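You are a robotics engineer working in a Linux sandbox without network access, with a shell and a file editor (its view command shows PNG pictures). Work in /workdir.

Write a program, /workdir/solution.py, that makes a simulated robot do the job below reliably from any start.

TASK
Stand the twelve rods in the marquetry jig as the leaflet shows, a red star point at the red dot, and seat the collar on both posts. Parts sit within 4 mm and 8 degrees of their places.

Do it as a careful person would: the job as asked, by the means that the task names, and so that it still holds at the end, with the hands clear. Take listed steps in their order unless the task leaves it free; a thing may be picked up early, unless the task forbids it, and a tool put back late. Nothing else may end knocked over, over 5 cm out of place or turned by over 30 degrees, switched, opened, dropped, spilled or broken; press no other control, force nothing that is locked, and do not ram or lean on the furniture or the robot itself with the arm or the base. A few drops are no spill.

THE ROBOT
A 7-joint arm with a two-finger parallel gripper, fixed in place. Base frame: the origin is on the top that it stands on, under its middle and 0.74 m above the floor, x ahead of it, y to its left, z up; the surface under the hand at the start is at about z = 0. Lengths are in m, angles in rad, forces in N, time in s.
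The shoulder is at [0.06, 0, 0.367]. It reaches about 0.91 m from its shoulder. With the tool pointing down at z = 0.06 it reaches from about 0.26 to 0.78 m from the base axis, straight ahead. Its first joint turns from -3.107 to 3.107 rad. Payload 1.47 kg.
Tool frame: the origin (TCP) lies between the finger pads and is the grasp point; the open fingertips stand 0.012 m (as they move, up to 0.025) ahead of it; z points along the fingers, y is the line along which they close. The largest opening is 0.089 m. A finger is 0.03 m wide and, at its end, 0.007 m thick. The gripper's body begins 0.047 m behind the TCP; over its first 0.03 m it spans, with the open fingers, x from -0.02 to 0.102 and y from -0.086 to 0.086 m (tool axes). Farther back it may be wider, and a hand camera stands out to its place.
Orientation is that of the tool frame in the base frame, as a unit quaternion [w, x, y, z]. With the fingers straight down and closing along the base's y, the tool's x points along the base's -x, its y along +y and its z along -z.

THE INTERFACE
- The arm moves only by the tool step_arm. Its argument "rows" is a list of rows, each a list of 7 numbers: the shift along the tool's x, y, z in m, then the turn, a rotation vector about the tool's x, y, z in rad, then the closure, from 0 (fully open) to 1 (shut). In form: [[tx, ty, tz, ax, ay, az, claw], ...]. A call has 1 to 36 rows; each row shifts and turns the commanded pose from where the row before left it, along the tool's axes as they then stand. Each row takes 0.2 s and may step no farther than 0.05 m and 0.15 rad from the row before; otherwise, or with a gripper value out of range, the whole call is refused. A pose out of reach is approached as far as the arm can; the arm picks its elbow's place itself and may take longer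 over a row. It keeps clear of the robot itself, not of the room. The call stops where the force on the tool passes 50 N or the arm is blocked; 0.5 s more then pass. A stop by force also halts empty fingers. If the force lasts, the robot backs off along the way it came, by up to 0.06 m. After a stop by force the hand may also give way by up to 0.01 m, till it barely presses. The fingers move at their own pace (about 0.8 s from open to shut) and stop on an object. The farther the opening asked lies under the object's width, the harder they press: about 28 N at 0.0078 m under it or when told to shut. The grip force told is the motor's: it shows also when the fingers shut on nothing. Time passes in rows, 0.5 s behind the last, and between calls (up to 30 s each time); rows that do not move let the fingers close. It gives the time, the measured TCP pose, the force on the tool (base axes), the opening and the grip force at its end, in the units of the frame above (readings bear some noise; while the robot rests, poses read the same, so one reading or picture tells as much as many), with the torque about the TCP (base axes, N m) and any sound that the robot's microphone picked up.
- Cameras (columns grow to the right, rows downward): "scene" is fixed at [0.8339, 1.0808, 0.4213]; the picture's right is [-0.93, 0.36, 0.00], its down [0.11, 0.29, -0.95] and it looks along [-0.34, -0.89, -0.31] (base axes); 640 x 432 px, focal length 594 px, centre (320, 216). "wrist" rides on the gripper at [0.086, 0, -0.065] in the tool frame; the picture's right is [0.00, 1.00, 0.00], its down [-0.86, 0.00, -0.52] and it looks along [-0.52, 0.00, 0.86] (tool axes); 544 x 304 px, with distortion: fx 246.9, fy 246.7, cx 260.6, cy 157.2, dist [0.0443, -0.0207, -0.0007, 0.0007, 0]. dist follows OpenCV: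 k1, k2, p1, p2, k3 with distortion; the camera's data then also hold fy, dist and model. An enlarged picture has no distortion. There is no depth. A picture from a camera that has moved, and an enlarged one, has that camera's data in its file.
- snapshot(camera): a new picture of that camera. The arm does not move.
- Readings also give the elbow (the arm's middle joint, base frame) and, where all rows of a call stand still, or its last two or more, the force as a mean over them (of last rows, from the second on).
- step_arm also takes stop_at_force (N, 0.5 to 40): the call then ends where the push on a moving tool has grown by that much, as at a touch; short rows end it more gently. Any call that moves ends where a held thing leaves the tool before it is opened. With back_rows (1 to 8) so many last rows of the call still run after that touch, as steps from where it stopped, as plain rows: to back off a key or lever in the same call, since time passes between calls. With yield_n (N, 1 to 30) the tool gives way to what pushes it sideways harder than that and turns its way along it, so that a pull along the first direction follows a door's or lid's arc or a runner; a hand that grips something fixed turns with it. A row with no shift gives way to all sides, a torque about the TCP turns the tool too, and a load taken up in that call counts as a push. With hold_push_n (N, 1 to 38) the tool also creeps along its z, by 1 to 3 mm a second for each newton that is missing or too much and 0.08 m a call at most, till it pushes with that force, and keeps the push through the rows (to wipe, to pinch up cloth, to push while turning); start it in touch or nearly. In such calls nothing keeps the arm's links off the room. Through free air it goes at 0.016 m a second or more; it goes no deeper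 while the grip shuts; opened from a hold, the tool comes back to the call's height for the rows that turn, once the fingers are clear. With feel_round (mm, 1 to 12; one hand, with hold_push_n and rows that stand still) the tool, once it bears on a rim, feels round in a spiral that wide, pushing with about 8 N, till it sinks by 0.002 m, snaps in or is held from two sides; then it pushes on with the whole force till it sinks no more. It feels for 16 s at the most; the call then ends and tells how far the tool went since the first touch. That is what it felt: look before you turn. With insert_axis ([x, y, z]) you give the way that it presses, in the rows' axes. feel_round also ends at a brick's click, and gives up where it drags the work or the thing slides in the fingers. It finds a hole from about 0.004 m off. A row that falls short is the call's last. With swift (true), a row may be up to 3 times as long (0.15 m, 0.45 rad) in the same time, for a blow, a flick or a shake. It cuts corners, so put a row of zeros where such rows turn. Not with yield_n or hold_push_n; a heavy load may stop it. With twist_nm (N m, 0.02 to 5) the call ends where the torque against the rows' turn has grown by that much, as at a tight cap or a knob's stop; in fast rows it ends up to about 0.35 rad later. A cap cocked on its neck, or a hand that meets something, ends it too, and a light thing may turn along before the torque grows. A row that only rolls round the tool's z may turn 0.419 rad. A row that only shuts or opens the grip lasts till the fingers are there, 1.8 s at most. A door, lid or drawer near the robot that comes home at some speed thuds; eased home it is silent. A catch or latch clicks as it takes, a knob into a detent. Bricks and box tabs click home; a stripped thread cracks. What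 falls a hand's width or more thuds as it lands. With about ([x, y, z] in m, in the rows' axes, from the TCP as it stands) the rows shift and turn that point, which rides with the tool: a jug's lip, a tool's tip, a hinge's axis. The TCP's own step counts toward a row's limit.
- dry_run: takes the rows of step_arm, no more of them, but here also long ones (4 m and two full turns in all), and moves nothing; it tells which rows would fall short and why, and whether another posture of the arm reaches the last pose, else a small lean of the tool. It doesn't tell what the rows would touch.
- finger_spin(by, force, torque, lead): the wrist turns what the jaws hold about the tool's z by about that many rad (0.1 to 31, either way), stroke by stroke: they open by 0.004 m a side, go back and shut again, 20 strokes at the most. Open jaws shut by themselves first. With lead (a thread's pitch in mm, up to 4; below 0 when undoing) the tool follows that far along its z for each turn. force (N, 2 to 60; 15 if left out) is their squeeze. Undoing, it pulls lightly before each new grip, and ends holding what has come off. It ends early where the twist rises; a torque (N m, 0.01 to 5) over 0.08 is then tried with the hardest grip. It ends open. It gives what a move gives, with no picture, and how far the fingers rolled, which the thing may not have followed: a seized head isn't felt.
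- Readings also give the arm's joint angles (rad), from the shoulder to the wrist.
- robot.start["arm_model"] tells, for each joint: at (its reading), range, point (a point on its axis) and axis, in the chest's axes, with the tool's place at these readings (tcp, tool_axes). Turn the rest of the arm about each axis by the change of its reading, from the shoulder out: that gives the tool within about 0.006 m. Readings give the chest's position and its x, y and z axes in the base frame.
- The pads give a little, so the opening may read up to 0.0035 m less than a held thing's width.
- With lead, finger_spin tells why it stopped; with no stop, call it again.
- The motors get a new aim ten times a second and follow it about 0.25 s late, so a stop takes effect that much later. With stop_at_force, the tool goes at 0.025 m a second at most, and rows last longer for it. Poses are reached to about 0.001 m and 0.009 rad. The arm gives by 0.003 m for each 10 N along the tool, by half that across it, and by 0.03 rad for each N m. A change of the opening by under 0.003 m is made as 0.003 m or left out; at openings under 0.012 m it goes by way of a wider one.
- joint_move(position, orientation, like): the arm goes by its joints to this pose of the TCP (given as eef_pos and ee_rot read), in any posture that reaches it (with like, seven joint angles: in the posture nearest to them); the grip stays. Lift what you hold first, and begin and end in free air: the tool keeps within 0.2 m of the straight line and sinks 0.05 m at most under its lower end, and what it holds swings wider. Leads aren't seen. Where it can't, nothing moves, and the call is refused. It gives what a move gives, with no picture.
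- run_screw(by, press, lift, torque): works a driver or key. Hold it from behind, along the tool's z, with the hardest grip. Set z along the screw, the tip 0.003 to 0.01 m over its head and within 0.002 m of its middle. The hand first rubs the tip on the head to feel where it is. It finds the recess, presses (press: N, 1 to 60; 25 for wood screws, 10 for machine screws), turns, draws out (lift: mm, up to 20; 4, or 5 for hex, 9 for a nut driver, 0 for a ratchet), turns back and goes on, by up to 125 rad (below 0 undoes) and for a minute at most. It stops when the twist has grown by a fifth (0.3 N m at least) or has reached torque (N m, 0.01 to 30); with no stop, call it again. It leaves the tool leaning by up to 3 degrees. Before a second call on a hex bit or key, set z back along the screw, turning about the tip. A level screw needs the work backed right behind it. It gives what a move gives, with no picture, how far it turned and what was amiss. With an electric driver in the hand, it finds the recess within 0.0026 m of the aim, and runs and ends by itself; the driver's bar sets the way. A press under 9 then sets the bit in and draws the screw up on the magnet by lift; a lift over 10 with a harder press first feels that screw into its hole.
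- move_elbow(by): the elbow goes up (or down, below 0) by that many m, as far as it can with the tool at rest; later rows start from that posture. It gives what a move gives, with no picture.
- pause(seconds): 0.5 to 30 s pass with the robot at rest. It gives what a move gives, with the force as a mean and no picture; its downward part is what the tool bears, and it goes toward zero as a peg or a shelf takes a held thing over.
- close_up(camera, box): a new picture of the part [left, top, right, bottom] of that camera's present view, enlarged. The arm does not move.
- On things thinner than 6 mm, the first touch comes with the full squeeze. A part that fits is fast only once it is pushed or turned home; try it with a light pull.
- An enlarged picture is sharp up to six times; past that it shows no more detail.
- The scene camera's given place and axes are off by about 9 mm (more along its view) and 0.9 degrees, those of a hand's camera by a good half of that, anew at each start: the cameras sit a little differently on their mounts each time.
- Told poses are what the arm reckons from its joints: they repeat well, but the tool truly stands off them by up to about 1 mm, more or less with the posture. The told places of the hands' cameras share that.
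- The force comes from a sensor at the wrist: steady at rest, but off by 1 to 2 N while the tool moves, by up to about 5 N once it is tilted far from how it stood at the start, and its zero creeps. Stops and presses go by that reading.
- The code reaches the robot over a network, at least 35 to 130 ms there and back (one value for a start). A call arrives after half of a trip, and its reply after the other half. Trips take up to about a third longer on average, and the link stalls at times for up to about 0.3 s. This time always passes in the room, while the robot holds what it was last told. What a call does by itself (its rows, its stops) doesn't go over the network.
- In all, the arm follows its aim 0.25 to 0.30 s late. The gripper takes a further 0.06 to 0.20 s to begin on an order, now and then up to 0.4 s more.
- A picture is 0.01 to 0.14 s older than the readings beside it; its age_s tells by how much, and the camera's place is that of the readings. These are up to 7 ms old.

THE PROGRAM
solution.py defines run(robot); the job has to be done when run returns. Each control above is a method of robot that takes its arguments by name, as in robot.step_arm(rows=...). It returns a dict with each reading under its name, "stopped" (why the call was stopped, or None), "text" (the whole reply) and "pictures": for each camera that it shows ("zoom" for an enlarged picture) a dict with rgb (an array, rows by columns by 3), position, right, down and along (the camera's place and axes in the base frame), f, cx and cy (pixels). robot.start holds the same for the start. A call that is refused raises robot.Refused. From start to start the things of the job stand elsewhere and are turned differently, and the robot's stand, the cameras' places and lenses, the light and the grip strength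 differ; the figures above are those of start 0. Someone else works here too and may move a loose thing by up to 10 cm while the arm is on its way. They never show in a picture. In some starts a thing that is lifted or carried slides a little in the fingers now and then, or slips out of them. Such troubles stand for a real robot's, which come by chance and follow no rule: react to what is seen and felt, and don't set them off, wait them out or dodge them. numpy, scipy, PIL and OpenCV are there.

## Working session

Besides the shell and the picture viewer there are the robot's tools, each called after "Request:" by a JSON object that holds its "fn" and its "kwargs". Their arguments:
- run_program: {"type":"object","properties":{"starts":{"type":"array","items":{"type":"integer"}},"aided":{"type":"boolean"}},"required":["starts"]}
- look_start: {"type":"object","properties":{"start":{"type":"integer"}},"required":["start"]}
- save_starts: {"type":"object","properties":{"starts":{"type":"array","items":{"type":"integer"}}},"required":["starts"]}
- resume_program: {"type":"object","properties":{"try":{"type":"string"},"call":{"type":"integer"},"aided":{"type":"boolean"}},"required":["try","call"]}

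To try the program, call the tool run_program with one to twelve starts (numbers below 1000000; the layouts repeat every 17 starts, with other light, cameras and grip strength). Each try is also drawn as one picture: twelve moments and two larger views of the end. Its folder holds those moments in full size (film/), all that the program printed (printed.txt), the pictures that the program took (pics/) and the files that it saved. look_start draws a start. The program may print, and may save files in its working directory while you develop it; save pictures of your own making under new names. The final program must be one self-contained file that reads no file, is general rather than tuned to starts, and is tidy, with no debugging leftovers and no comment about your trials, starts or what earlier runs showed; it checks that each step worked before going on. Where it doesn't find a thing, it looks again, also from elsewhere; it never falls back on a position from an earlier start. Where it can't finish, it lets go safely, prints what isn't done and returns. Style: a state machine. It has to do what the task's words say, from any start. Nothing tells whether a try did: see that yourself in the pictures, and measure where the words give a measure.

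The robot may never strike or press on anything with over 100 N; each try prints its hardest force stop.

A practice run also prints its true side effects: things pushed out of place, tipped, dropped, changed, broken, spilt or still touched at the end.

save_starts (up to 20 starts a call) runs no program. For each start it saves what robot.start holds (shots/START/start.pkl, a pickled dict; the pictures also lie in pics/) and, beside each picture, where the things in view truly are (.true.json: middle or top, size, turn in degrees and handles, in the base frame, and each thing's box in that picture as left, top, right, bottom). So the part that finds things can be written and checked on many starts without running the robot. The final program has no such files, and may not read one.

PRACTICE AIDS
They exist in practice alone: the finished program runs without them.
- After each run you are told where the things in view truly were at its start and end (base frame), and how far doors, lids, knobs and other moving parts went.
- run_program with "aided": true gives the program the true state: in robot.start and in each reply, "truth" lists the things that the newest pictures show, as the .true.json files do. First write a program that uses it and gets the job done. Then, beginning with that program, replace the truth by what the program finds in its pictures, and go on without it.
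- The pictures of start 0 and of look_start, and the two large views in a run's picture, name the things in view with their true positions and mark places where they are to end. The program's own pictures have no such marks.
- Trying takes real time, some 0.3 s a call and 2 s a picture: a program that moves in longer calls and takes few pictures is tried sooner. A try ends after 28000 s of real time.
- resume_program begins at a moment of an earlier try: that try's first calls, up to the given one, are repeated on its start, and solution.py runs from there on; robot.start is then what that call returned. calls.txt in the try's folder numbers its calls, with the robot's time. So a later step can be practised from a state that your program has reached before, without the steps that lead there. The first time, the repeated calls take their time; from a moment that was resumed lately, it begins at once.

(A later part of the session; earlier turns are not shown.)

```bash
cd /workdir && wc -l src/*.py && ls runs | tail -20 && du -sh runs
```

```text
  103 src/10_base.py
  143 src/20_shapes.py
  141 src/30_arm.py
  119 src/40_views.py
  223 src/50_finders.py
  167 src/55_rods.py
  178 src/60_planner.py
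  176 src/65_grips.py
  172 src/70_bench.py
  546 src/80_job.py
 1968 total
016_start1
021_start1
021_start10
021_start6
024_start13
024_start15
024_start3
024_start4
025_start4
026_start0
026_start2
027_start2
028_start0
029_start0
030_start11
030_start12
030_start5
030_start7
030_start8
030_start9
2.3G	runs
```

```bash
cd /workdir && cat src/80_job.py
```

```text
# ---------------------------------------------------------------- the job

MOST_MOVES, MOST_SETBACKS, MOST_CATCHES, MOST_NUDGES = 60, 25, 10, 4
DRAG = 0.06


class Job:
    """The state machine: each state is a method that returns the next state."""

    def __init__(self, robot):
        self.arm = Arm(robot)
        self.kinematics = self.arm.kinematics
        self.camera, self.pilot = Camera(self.arm), Pilot(self.arm)
        self.bench = self.move = None
        self.overview, self.correction = [], np.eye(4)
        self.moves = self.nudges = self.setbacks = 0
        self.laden = self.searched = False
        self.examined = True

    def run(self):
        state = self.survey
        while state is not None:
            try:
                state = state()
            except (Trouble, self.arm.robot.Refused) as trouble:
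                print(f"Setback: {trouble}.")
                self.setbacks += 1
                if state == self.finish:
                    return
                state = self.recover if self.setbacks < MOST_SETBACKS else self.finish

    def note(self, *things):
        pass

    # -- looking

    def look_round(self, position, rolls, surroundings):
        """Pictures all round from one place, the wrist turning under it."""
        views, side = [], np.sign(self.arm.posture[6]) or 1
        for roll in rolls:
            pose = hand_down(position, self.kinematics.azimuth(position) - side * roll)
            if self.pilot.has_room(pose, surroundings):
                self.pilot.travel(pose, surroundings)
                views.append(self.camera.look())
        return views

    def look_at(self, points, distance, roll, pitch=0.0):
        """A picture of the points from about that distance, with about that roll of the wrist."""
        middle, surroundings = points.mean(0), self.bench.surroundings()
        for farther, turn, lean in product((0, 0.05, 0.12), (0, 0.5, -0.5, 1.2, -1.2), (pitch, 0.4, -0.3)):
            pose = hand_down(middle, self.kinematics.azimuth(middle) - roll - turn, lean)
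            pose = pose @ frame(-carry(self.camera.on_tool, np.array([[0, 0, distance + farther]]))[0])
            if self.pilot.has_room(pose, surroundings):
                self.pilot.travel(pose, surroundings)
                return self.camera.look(points)
        raise Trouble("there is no place to look from")

    def look_close(self, part, margin):
        return self.camera.look(carry(part.pose, part.shape.corners + margin * np.sign(part.shape.corners)))

    def look_at_jig(self, held=()):
        """A picture of the jig from where the hand is, which also tells how far off the told poses are there."""
        view = self.camera.look(carry(self.bench.jig.pose, np.vstack([JIG.corners, level(hexagon(50), 62)])))
        self.correction = self.bench.anchor(view, held)
        return view

    # -- states that find things

    def survey(self):
        """Find the mat, the jig and the leaflet from high above the table."""
        self.arm.slide(raised(self.arm.pose, max(0, 0.4 - self.arm.pose[2, 3])), step=0.04)
        above = np.r_[self.arm.robot.start["eef_pos"][:2], 0.52] + 0.05 * min(self.setbacks, 1) * heading(2 * self.setbacks)
        views = self.overview = self.look_round(above, np.array([2.4, 0.8, -0.8, -2.4]) + 0.3 * np.sin(self.setbacks),
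                                                Surroundings(self.kinematics, [Part(STAND, BLACK, np.eye(4))]))
        if len(views) < 3:
            raise Trouble("there is no room to look round")
        self.camera.learn_light(views)
        jig, jig_score = search_table(views, JIG_MARKS, (0.2, 0), 0.7, 6 * MM, np.arange(0, 180, 5) * DEG)
        leaflet, leaflet_score = search_table(views, LEAFLET_MARKS, jig[:2, 3], 0.6, 8 * MM, np.arange(0, 360, 3) * DEG)
        self.note("scores", round(float(jig_score), 2), round(float(leaflet_score), 2))
        if min(jig_score, leaflet_score) < 0.5:
            raise Trouble("the jig and the leaflet are not both in view")
        self.bench = Bench(self.kinematics, find_mat(views, jig), jig, leaflet)
        return self.calibrate

    def calibrate(self):
        """Measure the jig and the camera's mount."""
        jig, side = self.bench.jig, np.sign(self.arm.posture[6]) or 1
        views = [self.look_at(carry(jig.pose, 1.15 * JIG.corners), distance, side * roll, pitch * DEG)
                 for roll, distance, pitch in ((2.4, 0.42, -12), (1.6, 0.2, 0), (0.5, 0.36, 15), (-0.3, 0.2, 0),
                                               (-1.4, 0.3, 0), (-2.4, 0.2, 0))]
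        pose, mount, support = calibrate(views, jig.pose)
        self.note("support", round(support, 2))
        if support < 0.6:
            raise Trouble("the jig's edges do not fit the pictures")
        self.camera.mount = mount
        jig.pose = face_the_dot(views, pose)
        return self.take_stock

    def take_stock(self):
        """Map the mat and find the loose parts from above the jig."""
        bench = self.bench
        views = self.overview + self.look_round(bench.jig.pose[:3, 3] + 0.4 * UP, (2.5, 1.25, 0, -1.25, -2.5),
                                                bench.surroundings())
        bench.mat = find_mat(views, bench.jig.pose)
        bench.leaflet.pose, _ = search_table(views, LEAFLET_MARKS, bench.leaflet.pose[:2, 3], 0.03, 3 * MM,
                                             yaw_of(bench.leaflet.pose) + np.arange(-4, 5) * DEG)
        bench.map_spots(views)
        bench.review(views)
        self.overview = []
        return self.choose

    def glance(self):
        """Look for a missing part around the hand."""
        around = carry(flat(*self.arm.pose[:2, 3]), level(hexagon(220), 0))
        side = np.sign(self.arm.posture[6]) or 1
        self.bench.review([self.look_at(around, 0.33, side * roll) for roll in (1.3, -1.3)])
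        self.examined = self.examined and self.bench.complete()
        return self.choose

    def search(self):
        """Look for missing parts from ever other places."""
        bench, self.searched = self.bench, True
        for place in np.array([(0, 0, 0.4), (0.25, 0.1, 0.3), (-0.25, 0.1, 0.3), (0, 0.22, 0.25)]):
            position = carry(bench.jig.pose, place[None])[0] + 0.03 * heading(2 * self.moves)
            radius = self.kinematics.radius(position)
            position += (np.clip(radius, 0.3, 0.55) - radius) * heading(self.kinematics.azimuth(position))
            views = self.look_round(position, (2.5, 1.25, 0, -1.25, -2.5), bench.surroundings())
            if views:
                bench.review(views)
            if bench.complete():
                break
        return self.choose

    def look_from_three_sides(self, points):
        side = np.sign(self.arm.posture[6]) or 1
        return [self.look_at(points, 0.27, side * roll) for roll in (2.1, 0, -2.1)]

    def examine(self):
        """See what really is in and on the jig."""
        bench = self.bench
        points = np.vstack([(1.1 if bench.complete() else 1.35) * JIG.corners, level(hexagon(50), 80)])
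        views = self.look_from_three_sides(carry(bench.jig.pose, points))
        for view in views:
            bench.anchor(view)
        bench.audit(views)
        bench.watch_reds(views[-1])
        self.examined = True
        return self.choose

    def inspect(self):
        """Find out how a part lies that does not look as it should."""
        place = self.move.part.pose[:2, 3]
        views = self.look_from_three_sides(carry(flat(*place), prism(hexagon(70), 0, 70)))
        self.bench.seek_strays(views, place)
        self.bench.review(views)
        return self.choose

    # -- choosing a move

    def choose(self):
        """Plan the next move toward filling the next slot."""
        bench = self.bench
        slot = bench.next_slot()
        if not self.examined:
            return self.examine
        if not bench.complete() and not self.searched:
            return self.search
        if bench.adrift and self.nudges < MOST_NUDGES:
            return self.nudge
        self.moves += 1
        if self.moves > MOST_MOVES:
            return self.finish
        if bench.proud():
            return self.press
        if slot is None:
            return self.finish
        strays = [part for part in bench.loose if not on_mat(part)]
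        parts = strays or sorted((part for part in bench.loose if part.colour == SLOTS[slot][0]),
                                 key=lambda part: apart(part.pose, bench.jig.pose))
        self.move = (not strays and self.straight_move(parts, slot) or self.staging_move(parts)
                     or self.dragging_move(parts) or self.clearing_move(parts))
        self.searched = False
        if self.move is None:
            self.setbacks += MOST_SETBACKS // 4
            bench.loose = [part for part in bench.loose if part not in parts]
            raise Trouble(f"no {COLOUR_NAMES[SLOTS[slot][0]]} is in sight and within reach")
        return self.approach

    def mat_goals(self, part, stances, away_from=None):
        return np.array([flat(*place[:2], yaw * DEG) @ stance for place in self.bench.free_places(part, 3, away_from)
                         for yaw in range(0, 360, 30) for stance in stances])

    def straight_move(self, parts, slot):
        """A move that takes one of the parts straight to the slot."""
        goals = self.bench.home(slot) @ (COLLAR_TURNS if slot == COLLAR_SLOT else ROD_TURNS)
        for part in parts:
            surroundings = self.bench.surroundings(part)
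            for grip in TOP_GRIPS if part.shape is ROD else [TAB_GRIP]:
                move = best_move(surroundings, part, grip, slot, goals)
                if move:
                    return move
        return None

    def staging_move(self, parts, away_from=None):
        """A move that puts one of the parts upright where it is easy to take."""
        for part in parts:
            grips, stances = ([*SIDE_GRIPS, LYING_GRIP], STANDING) if part.shape is ROD else ([TAB_GRIP, RING_GRIP], LEVEL_WAY)
            surroundings, goals = self.bench.surroundings(part), self.mat_goals(part, stances, away_from)
            move = easiest(best_move(surroundings, part, grip, None, goals) for grip in grips)
            if move:
                return move
        return self.laying_move([part for part in parts if part.shape is ROD], away_from)

    def laying_move(self, rods, away_from):
        """A move that lays one of the rods where it can be stood up."""
        for rod in rods:
            surroundings, stands = self.bench.surroundings(rod), self.mat_goals(rod, STANDING)
            goals = self.mat_goals(rod, RECLINING, away_from)
            while len(goals) and (move := easiest(best_move(surroundings, rod, grip, None, goals)
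                                                  for grip in END_GRIPS + SIDE_GRIPS)):
                if best_move(surroundings, Part(ROD, rod.colour, move.goal), LYING_GRIP, None, stands):
                    return move
                goals = goals[np.linalg.norm(goals[:, :3, 3] - move.goal[:3, 3], axis=1) > 0.01]
        return None

    def dragging_move(self, parts):
        """A move that draws one of the lying rods some way toward a roomy place."""
        bench = self.bench
        for rod in parts:
            if rod.shape is not ROD or upright(rod) or apart(rod.pose, bench.jig.pose) < 0.06:
                continue
            surroundings, skin, place = bench.surroundings(rod), carry(rod.pose, ROD.skin), bench.free_places(rod, 1)[0]
            least = min(3 * MM, surroundings.load_room(skin) - 1 * MM)
            ways = sorted((DRAG * heading(angle) for angle in np.arange(0, 360, 20) * DEG),
                          key=lambda way: way @ (rod.pose[:3, 3] - place))
            for way in ways[:10]:
                rooms = [surroundings.load_room(skin + share * way) for share in np.arange(1, 7) / 6]
                if min(rooms) > least and rooms[-1] > 4 * MM and (
                        move := best_move(surroundings, rod, touch_grip(rod), None, frame(way)[None] @ rod.pose)):
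                    return move
        return None

    def clearing_move(self, parts):
        """A move that takes a neighbour away from a part that the hand cannot get at."""
        bench = self.bench
        others = bench.loose + ([] if all(map(on_mat, parts)) else list(bench.seated.values()))
        for part, other in sorted(product(parts, others), key=lambda pair: apart(pair[0].pose, pair[1].pose)):
            move = other not in parts and apart(part.pose, other.pose) < 0.25 and self.staging_move([other], part)
            if move:
                bench.unseat(other)
                return move
        return None

    # -- states that move a part

    def sight(self, part):
        """Measure a loose part from where the hand is; tell whether it is still where it was."""
        bench, before = self.bench, part.pose
        view = self.look_close(part, 0.02)
        bench.review([view])
        if part not in bench.loose:
            return False
        freedom = LEVEL if on_mat(part) else 0.4 + 0.6 * LEVEL
        part.pose, support = measure([view], part.shape, part.pose, freedom * np.repeat([3 * MM, 5 * DEG], 3),
                                     (4, 2, 1, 0.7) if part.shape is COLLAR else (1.5, 1, 0.7), bench.things(part))
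        self.note("sight", part, support)
        if support < 0.4:
            bench.loose.remove(part)
            bench.shunned.append(self.move.pick)
            return False
        return apart(part.pose, before) < 8 * MM and np.linalg.norm(turn_of(inverse(before) @ part.pose)) < 20 * DEG

    def approach(self):
        """Bring the open fingers over the part, measuring it on the way."""
        arm, move = self.arm, self.move
        arm.set_gap(move.grip.opening)
        self.pilot.travel(way_out(move.pick, ENTRY), self.bench.surroundings())
        if not self.sight(move.part):
            return self.choose if move.part in self.bench.loose else self.inspect
        top = carry(move.part.pose, move.part.shape.corners)[:, 2].max()
        if not arm.slide(way_out(move.pick, top + 0.012 - lowest(move.pick, boxes_of(arm.gap))), force=8):
            raise self.mishap("the hand met something", move.pick)
        if not self.sight(move.part):
            arm.slide(way_out(move.pick, ENTRY))
            return self.choose if move.part in self.bench.loose else self.inspect
        return self.take if move.grip.width else self.drag

    def touch(self, pose):
        """Set the fingertips on what lies at about that pose, and bear on it lightly."""
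        arm = self.arm
        if not arm.slide(raised(pose, 4 * MM), step=5 * MM, force=5) or arm.slide(raised(pose, -4 * MM), 1 * MM, 3):
            raise self.mishap("the fingertips did not land on the rod", pose)
        arm.slide(raised(arm.aim, -1.3 * MM))

    def drag(self):
        """Draw a lying rod along under the shut fingertips."""
        arm, move = self.arm, self.move
        self.touch(move.pick)
        way = (move.release - move.pick)[:3, 3]
        arm.slide(frame(way / np.linalg.norm(way) * DRAG) @ arm.aim, step=5 * MM, force=10)
        self.note("dragged", arm.force)
        arm.slide(way_out(arm.aim, ENTRY))
        self.lose_sight()
        return self.glance

    def mishap(self, words, pose):
        self.bench.shunned.append(pose)
        return Trouble(words)

    def lose_sight(self):
        """Forget where the part lay; if that was on the jig, the jig needs another look."""
        self.bench.loose.remove(self.move.part)
        self.examined = self.examined and on_mat(self.move.part)

    def holds(self):
        return -4 * MM < self.arm.gap - self.move.grip.width < 2 * MM

    def carry_height(self, pose):
        """How far above that pose the part is carried."""
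        shape = self.move.part.shape
        return max(0.03, CARRY + (0.025 if shape is COLLAR else 0) - carry(pose, shape.corners)[:, 2].min())

    def take(self):
        """Grip the part, see how it sits in the fingers and lift it."""
        arm, move, part = self.arm, self.move, self.move.part
        pick = move.pick
        if not arm.slide(pick, step=5 * MM, force=5):
            raise self.mishap("the fingers met something", pick)
        arm.set_gap(move.grip.width - 10 * MM)
        if not self.holds():
            raise self.mishap("the grip missed", pick)
        if move.slot is not None:
            view = self.look_close(part, 0.012)
            spread = np.array([2 * MM, 0.7 * MM, 0.4 * MM, 0.4 * DEG, 0.3 * DEG, 1 * DEG])
            pose, support = measure([view], part.shape, view.tool @ inverse(move.grasp), spread, (2.5, 1.5, 1, 0.7),
                                    axes=pad_axes(view.tool))
            self.note("grasp", pose, support)
            if support < 0.4:
                raise self.mishap("the part does not sit in the fingers as it should", pick)
            move.grasp = inverse(pose) @ view.tool
        self.lose_sight()
        self.laden, self.nudges = True, 0
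        arm.slide(way_out(arm.aim, self.carry_height(part.pose)))
        return self.bring

    def has_slid(self):
        """Look whether the part has moved in the fingers, and if so take note of how it sits now."""
        move, part = self.move, self.move.part
        part.pose = self.arm.pose @ inverse(move.grasp)
        view = self.look_close(part, 0.012)
        axes = pad_axes(view.tool @ frame(0.018 * UP))
        poses = variants(part.pose, axes, (0, 0, np.arange(-24, 9) * 0.5 * MM, 0, np.arange(-20, 21) * 0.25 * DEG, 0))
        scores = edge_scores([view], part.shape, poses)
        shifts = np.linalg.norm(carry(poses, part.shape.corners) - carry(part.pose, part.shape.corners), axis=2).max(1)
        gain = scores.max() - scores[shifts < 1 * MM].max()
        self.note("slid", poses[scores.argmax()], gain, shifts[scores.argmax()], scores.max())
        if gain < 0.05:
            return False
        spread = np.array([0.5 * MM, 0.5 * MM, 0.5 * MM, 0.5 * DEG, 0.3 * DEG, 0.5 * DEG])
        part.pose, _ = measure([view], part.shape, poses[scores.argmax()], spread, (1.5, 1, 0.7), axes=axes)
        move.grasp = inverse(part.pose) @ view.tool
        return True

    def reroute(self):
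        """Find a place on the mat for the part as it now sits in the fingers."""
        move, part = self.move, self.move.part
        part.pose = self.arm.pose @ inverse(move.grasp)
        for stances in (STANDING, RECLINING) if part.shape is ROD else (LEVEL_WAY,):
            found = best_delivery(self.bench.surroundings(), part, move.grip, None, [move.grasp], [0],
                                  self.mat_goals(part, stances))
            if found:
                self.move = found
                return self.bring
        raise Trouble("there is no place for the part")

    def check_hold(self):
        if not self.holds():
            raise Trouble("the part slipped out")

    def bring(self):
        """Carry the part to above its goal."""
        move = self.move
        self.check_hold()
        load = carry(inverse(move.grasp), move.part.shape.corners)
        self.pilot.travel(raised(move.goal @ move.grasp, self.carry_height(move.goal)), self.bench.surroundings(), load)
        self.check_hold()
        if move.slot is None:
            return self.set_down
        if not self.has_slid():
            return self.insert
        return self.reroute if move.part.shape is ROD else self.bring

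    def lower(self, height, step, force=None):
        """Move the part straight to a height above its goal; tell how far short of that it stopped."""
        pose = raised(self.move.goal @ self.move.grasp, height)
        if self.move.slot is not None:
            pose = inverse(self.correction) @ pose
        self.arm.slide(pose, step, force)
        self.check_hold()
        return self.arm.pose[2, 3] - pose[2, 3]

    def set_down(self):
        """Lower the part until it touches the mat."""
        self.lower(14 * MM, 0.015, 10)
        short = self.lower(0, 2 * MM, 4)
        self.note("set down", round(short * 1e3, 1))
        if short > 14 * MM:
            raise self.mishap("something is in the way on the mat", self.move.release)
        self.move.part.pose = self.move.goal
        self.bench.loose.append(self.move.part)
        self.let_go()
        return self.choose

    def work_in(self, height, stride, catch):
        """Lower the part in strides; where it catches, back off and try a little to the side that it is pushed to.

        Tell how far short of its goal it stays.
        """
        move, catches = self.move, 0
        short = self.lower(height, 3 * MM, 10)
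        rest = self.arm.force
        while height > move.lift and catches < MOST_CATCHES:
            push = self.arm.force - rest
            if push[2] > catch:
                self.note("caught", round((height + short) * 1e3, 1), push.round(1))
                catches += 1
                self.lower(height + short + 1.5 * MM, 4 * MM)
                move.goal = frame(0.8 * MM * heading(np.arctan2(push[1], push[0]))) @ move.goal
                height += short - stride * (0.5 + 0.1 * catches)
            else:
                height -= stride
            height = max(height, move.lift)
            short = self.lower(height, 2.5 * MM, 25)
        self.note("inserted", catches, round((height - move.lift + short) * 1e3, 1), (self.arm.force - rest).round(1))
        return height + short - move.lift

    def insert(self):
        """Line the part up just above its slot and lower it into the jig."""
        move, part = self.move, self.move.part
        rim = ROD_TOPS - carry(move.goal, part.shape.corners)[:, 2].min()
        self.lower(rim + 8 * MM, 0.015, 10)
        part.pose = self.arm.pose @ inverse(move.grasp)
        self.look_at_jig([part])
        if self.has_slid():
            self.lower(self.carry_height(move.goal), 0.015)
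            return self.reroute if part.shape is ROD else self.bring
        short = self.work_in(rim + 2 * MM, *((4 * MM, 2.5) if part.shape is ROD else (2 * MM, 1.0)))
        if short > 9 * MM:
            self.lower(self.carry_height(move.goal), 0.01)
            self.examined = False
            raise self.mishap("the part does not go in", move.release)
        self.bench.seated[move.slot] = self.bench.at_home(move.slot)
        self.let_go()
        return self.check

    def let_go(self):
        arm, self.laden = self.arm, False
        arm.set_gap(self.move.grip.width + RELEASE_PLAY)
        start = arm.aim
        arm.slide(way_out(start, 0.015), step=5 * MM)
        arm.slide(way_out(start, ENTRY - self.move.lift))

    def check(self):
        """See that the part sits in its slot; look closer if in doubt, and before and after the collar."""
        bench = self.bench
        view = self.look_at_jig()
        bench.watch_reds(view)
        if bench.next_slot() in (COLLAR_SLOT, None) or not bench.confirm([view], self.move.slot):
            self.examined = False
        return self.choose

    def nudge(self):
        """Draw a red rod back into its corner, with an edge of the shut fingertips on its top."""
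        arm, bench = self.arm, self.bench
        slot, seen = next(iter(bench.adrift.items()))
        self.nudges += 1
        on_rod = [hand_down((-12 * MM, 0, ROD_LENGTH / 2), yaw, side * 6 * DEG) @ frame((side * 15 * MM, 0, -tip_ahead(0)))
                  for yaw, side in ((0, 1), (np.pi, -1))]
        touch = max(on_rod, key=lambda pose: self.pilot.has_room(raised(seen @ pose, ENTRY), bench.surroundings()))
        arm.set_gap(0)
        self.pilot.travel(raised(seen @ touch, ENTRY), bench.surroundings())
        self.look_at_jig()
        pose = inverse(self.correction) @ seen @ touch
        self.touch(pose)
        arm.slide(frame((bench.home(slot) @ frame((1 * MM, 0, 0)) - seen)[:3, 3]) @ arm.aim, step=1 * MM)
        self.note("drawn", slot, ((inverse(bench.home(slot)) @ seen)[:2, 3] * 1e3).round(1), arm.force)
        arm.slide(raised(arm.aim, 3 * MM), step=1 * MM)
        arm.slide(raised(pose, ENTRY))
        bench.watch_reds(self.look_at_jig())
        return self.choose

    def press(self):
        """Push a part that stands proud home with the shut fingers, and feel whether it went."""
        arm, bench = self.arm, self.bench
        slot = bench.proud()[0]
        home, spots = bench.home(slot), [(0, 0, 25)] if slot != COLLAR_SLOT else [(-70, 0, 12.5), (70, 0, 12.5)]
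        yaws = yaw_of(home) + np.pi * (np.array([0, 1]) + 0.5 * (slot == COLLAR_SLOT))
        arm.set_gap(0)
        for spot in sorted(np.array(spots) * MM, key=lambda spot: -carry(bench.seated[slot].pose, spot[None])[0, 2]):
            poses = [hand_down(carry(home, spot[None])[0] + tip_ahead(0) * UP, yaw) for yaw in yaws]
            pose = max(poses, key=lambda pose: self.pilot.has_room(raised(pose, ENTRY), bench.surroundings()))
            self.pilot.travel(raised(pose, ENTRY), bench.surroundings())
            self.look_at_jig()
            pose = inverse(self.correction) @ pose
            arm.slide(raised(pose, 0.03), force=10)
            arm.slide(pose, step=3 * MM, force=20)
            self.examined = self.examined and arm.pose[2, 3] - pose[2, 3] < 2.5 * MM
            arm.slide(raised(pose, ENTRY))
        bench.seated[slot] = bench.at_home(slot)
        return self.choose

    # -- getting out of trouble, and the end

    def recover(self):
        """Put down what is still held, draw the hand up and look at things anew."""
        arm, bench = self.arm, self.bench
        if bench is None or bench.spots is None:
            return self.survey
        if self.laden and self.holds():
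            arm.slide(raised(arm.aim, max(0, self.carry_height(arm.pose @ inverse(self.move.grasp)) - 0.03)), force=15)
            return self.reroute
        self.laden = self.searched = False
        if self.move:
            arm.set_gap(max(arm.gap + RELEASE_PLAY, self.move.grip.opening) if arm.gap < self.move.grip.opening - MM
                        else arm.gap)
        arm.slide(way_out(arm.aim, max(0, 0.16 - arm.pose[2, 3])), step=0.01)
        if apart(arm.pose, bench.jig.pose) < 0.2:
            self.examined = False
        return self.glance

    def finish(self):
        """Leave the hand empty and clear of the work, and say what is not done."""
        arm, bench = self.arm, self.bench
        undone = [slot for slot in range(len(SLOTS)) if not bench or slot not in bench.seated or slot in bench.proud()]
        print("Not done: " + ", ".join(f"{COLOUR_NAMES[SLOTS[slot][0]]} (step {slot + 1})" for slot in undone) + "."
              if undone else "Done: twelve rods stand in the jig and the collar is seated.")
        if self.laden and self.holds():
            bottom = carry(arm.pose @ inverse(self.move.grasp), self.move.part.shape.corners)[:, 2].min()
            arm.slide(raised(arm.aim, -bottom), step=4 * MM, force=4)
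            self.let_go()
        arm.slide(way_out(arm.aim, max(0, 0.2 - arm.pose[2, 3])), force=10)


def run(robot):
    Job(robot).run()
```

```bash
cd /workdir && cat src/60_planner.py
```

```text
# ---------------------------------------------------------------- planning

ENTRY = 0.10
CARRY = 0.085
OVERHANG = 0.26
SWEEP = np.array([0.7, 0.7, 0.5, 0.5, 0.3, 0.3, 0.12])


def pad_axes(pose):
    """Axes at the tool: y along its closing line and z as steeply up as the plane of the pads allows."""
    across = pose[..., :3, 1]
    up = UP - across * across[..., 2:]
    up /= np.linalg.norm(up, axis=-1, keepdims=True) + 1e-9
    axes = pose.copy()
    axes[..., :3, :3] = np.stack([np.cross(across, up), across, up], axis=-1)
    return axes


def way_out(pose, height):
    """The pose drawn up by a height in the plane of the pads, and also backward where the stand overhangs."""
    overhung = np.linalg.norm(pose[..., :2, 3], axis=-1, keepdims=True) < OVERHANG
    way = pad_axes(pose)[..., :3, 2] - 3 * overhung * pose[..., :3, 2]
    return frame(way / np.maximum(way[..., 2:], 0.5) * height) @ pose


def box_distance(points, box):
    return np.sqrt(sum(np.maximum(np.maximum(box[2 * k] - points[..., k], points[..., k] - box[2 * k + 1]), 0) ** 2
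                       for k in range(3)))


class Surroundings:
    """What the hand and the arm have to keep clear of: points, each with a margin, and walls round the mat.

    Tool poses at which something went wrong are shunned.
    """

    def __init__(self, kinematics, parts, sides=(), shunned=()):
        self.kinematics, self.sides, self.shunned = kinematics, sides, shunned
        self.points = np.vstack([carry(part.pose, part.shape.skin) for part in parts])
        self.margins = np.concatenate([np.full(len(part.shape.skin), part.shape.margin) for part in parts])
        self.tall = self.points[:, 2] > 0.09

    @cached_property
    def tree(self):
        return cKDTree(self.points)

    def hand_room(self, pose, boxes):
        """The hand's least distance from any thing, up to 5 cm."""
        local = (self.points - pose[:3, 3]) @ pose[:3, :3]
        local[:, 1] = np.abs(local[:, 1])
        near = np.all((local > boxes[:, 0::2].min(0) - 0.06) & (local < boxes[:, 1::2].max(0) + 0.06), axis=1)
        local, margins = local[near], self.margins[near]
        return min([np.min(box_distance(local, box) - margins, initial=0.05) for box in boxes]
                   + [lowest(pose, boxes, np.array([-x, -y, 0])) - offset for x, y, offset in self.sides])

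    def arm_room(self, posture):
        """The least distance of the forearm and the wrist from any thing."""
        tool, joints, _ = self.kinematics.forward(posture)
        elbow, wrist, flange = joints[0, 3], joints[0, 5], carry(tool[0], np.array([[0, 0, -0.16]]))[0]
        middles = np.vstack([np.linspace(elbow, wrist, 6), np.linspace(wrist, joints[0, 6], 3),
                             np.linspace(joints[0, 6], flange, 3)])
        radii = np.r_[np.linspace(0.09, 0.065, 6), [0.06] * 3, [0.05] * 3]
        rooms = [cdist(middles, self.points[self.tall]) - radii[:, None] - self.margins[self.tall], middles[:, 2] - radii]
        if len(self.sides):
            rooms.append(inside(self.sides, middles[3:]) - radii[3:])
        return min(room.min() for room in rooms)

    def load_room(self, points):
        distances, nearest = self.tree.query(points)
        return np.min(distances - self.margins[nearest])

    def room(self, posture, boxes):
        pose = self.kinematics.forward(posture)[0][0]
        return min(self.hand_room(pose, boxes), lowest(pose, boxes), self.arm_room(posture))

    def efforts(self, poses, gap, least, load=None):
        """How awkward it is to work at each tool pose: infinite where the hand cannot get in with that least room.

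        The points of a load have to come free on the way out.
        """
        boxes, efforts = boxes_of(gap), np.full(len(poses), np.inf)
        postures, workable = self.kinematics.solve(poses)
        entries, enterable = self.kinematics.solve(way_out(poses, ENTRY), postures)
        for k in np.flatnonzero(workable & enterable & (lowest(poses, boxes) > 1 * MM)):
            room = min(self.hand_room(poses[k], boxes), lowest(poses[k], boxes[2:]))
            if room <= least or min(self.arm_room(postures[k]), self.arm_room(entries[k])) < 5 * MM:
                continue
            way = [way_out(poses[k], height) for height in (0.012, 0.025, 0.04, 0.065, ENTRY)]
            room = min(room, *(self.hand_room(pose, boxes) for pose in way))
            if room > least and (load is None or all(
                    self.load_room(load + (pose - poses[k])[:3, 3]) > -0.5 * MM for pose in way)):
                efforts[k] = lean_effort(poses[k]) + 2 * max(0, 1 - (room - least) / 0.012) ** 2
        return efforts + self.dread(poses)

    def dread(self, poses):
        """An added effort for each shunned pose that a tool pose is much like."""
        return sum(2.0 * (np.linalg.norm(poses[:, :3, 3] - pose[:3, 3], axis=1) < 15 * MM)
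                   * (np.linalg.norm(turn_of(inverse(pose) @ poses), axis=1) < 20 * DEG) for pose in self.shunned)


def lean_effort(poses):
    return np.where(poses[..., 2, 2] < -0.2, 2 * (1 + poses[..., 2, 2]), np.inf)


def lowest(poses, boxes, up=UP):
    """The height of the hand's lowest corner."""
    local = (up @ poses[..., :3, :3])[..., None, :]
    heights = (np.minimum(local[..., 0] * boxes[:, 0], local[..., 0] * boxes[:, 1]) - np.abs(local[..., 1]) * boxes[:, 3]
               + np.minimum(local[..., 2] * boxes[:, 4], local[..., 2] * boxes[:, 5]))
    return poses[..., :3, 3] @ up + heights.min(-1)


def boxes_of(gap, load=None):
    """The hand's boxes in m, with one more around the points of a load."""
    boxes = hand_boxes(gap) * MM
    if load is None:
        return boxes
    low, high = load.min(0), load.max(0)
    return np.vstack([boxes, [low[0], high[0], 0, max(high[1], -low[1]), low[2], high[2]]])


class Pilot:
    """Takes the hand from place to place on checked ways."""

    def __init__(self, arm):
        self.arm, self.kinematics = arm, arm.kinematics

    def has_room(self, pose, surroundings):
        (posture,), (reachable,) = self.kinematics.solve(pose)
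        return reachable and surroundings.room(posture, boxes_of(self.arm.gap)) > 0.03

    def high_posture(self, azimuth, roll, height):
        spot = self.kinematics.shoulder * (1, 1, 0) + 0.42 * heading(azimuth) + (0, 0, height)
        posture = self.kinematics.solve(hand_down(spot, azimuth))[0][0]
        return np.r_[posture[:6], roll]

    def hops(self, start, goal, longest):
        """Postures from start to goal, so spaced that the tool goes no farther than that between two of them."""
        places = self.kinematics.forward(np.linspace(start, goal, 20))[0][:, :3, 3]
        return np.linspace(start, goal, 2 + int(np.linalg.norm(np.diff(places, axis=0), axis=1).sum() / longest))

    def routes(self, start, goal, longest):
        """Ways as lists of postures: the low ones first."""
        line = self.hops(start, goal, longest)
        poses = self.kinematics.forward(line)[0]
        poses[:, 2, 3] = np.linspace(poses[0, 2, 3], poses[-1, 2, 3], len(line))
        for rise in (0, 0.04, 0.1):
            postures, reached = self.kinematics.solve(raised(poses, rise), line)
            if reached[1:-1].all():
                yield [start, *postures[1:-1], goal] if rise == 0 else [start, *postures[reached], goal]
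        for height in (0.22, 0.30, 0.42):
            first, middle, last = (self.high_posture(q[0], q[6], height) for q in (start, (start + goal) / 2, goal))
            for turns in ([middle], [first], [last], [first, last]):
                yield [start] + [q for a, b in zip([start] + turns, turns + [goal]) for q in self.hops(a, b, longest)[1:]]

    def free_routes(self, goal, surroundings, load):
        boxes, start = boxes_of(self.arm.gap, load), self.arm.posture
        least = min(0.02, surroundings.room(start, boxes), surroundings.room(goal, boxes))
        wanted = min(0.7 * least, least - 2 * MM)
        for route in self.routes(start, goal, 0.3 if load is None else 0.16):
            way = np.vstack([np.linspace(a, b, 2 + int(np.max(np.abs(b - a) * SWEEP) / 0.02))[1:]
                             for a, b in zip(route, route[1:])])
            if all(surroundings.room(posture, boxes) >= wanted for posture in way[:-1]):
                yield route[1:]

    def travel(self, pose, surroundings, load=None):
        (goal,), (reachable,) = self.kinematics.solve(pose)
        if not reachable:
            raise Trouble("a pose is out of reach")
        for refusals in range(5):
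            route = next(islice(self.free_routes(goal, surroundings, load), refusals, None), None)
            if route is None:
                break
            if all(map(self.arm.swing, [*self.kinematics.forward(np.array(route))[0][:-1], pose], route)):
                return
        raise Trouble("there is no free way for the arm")
```

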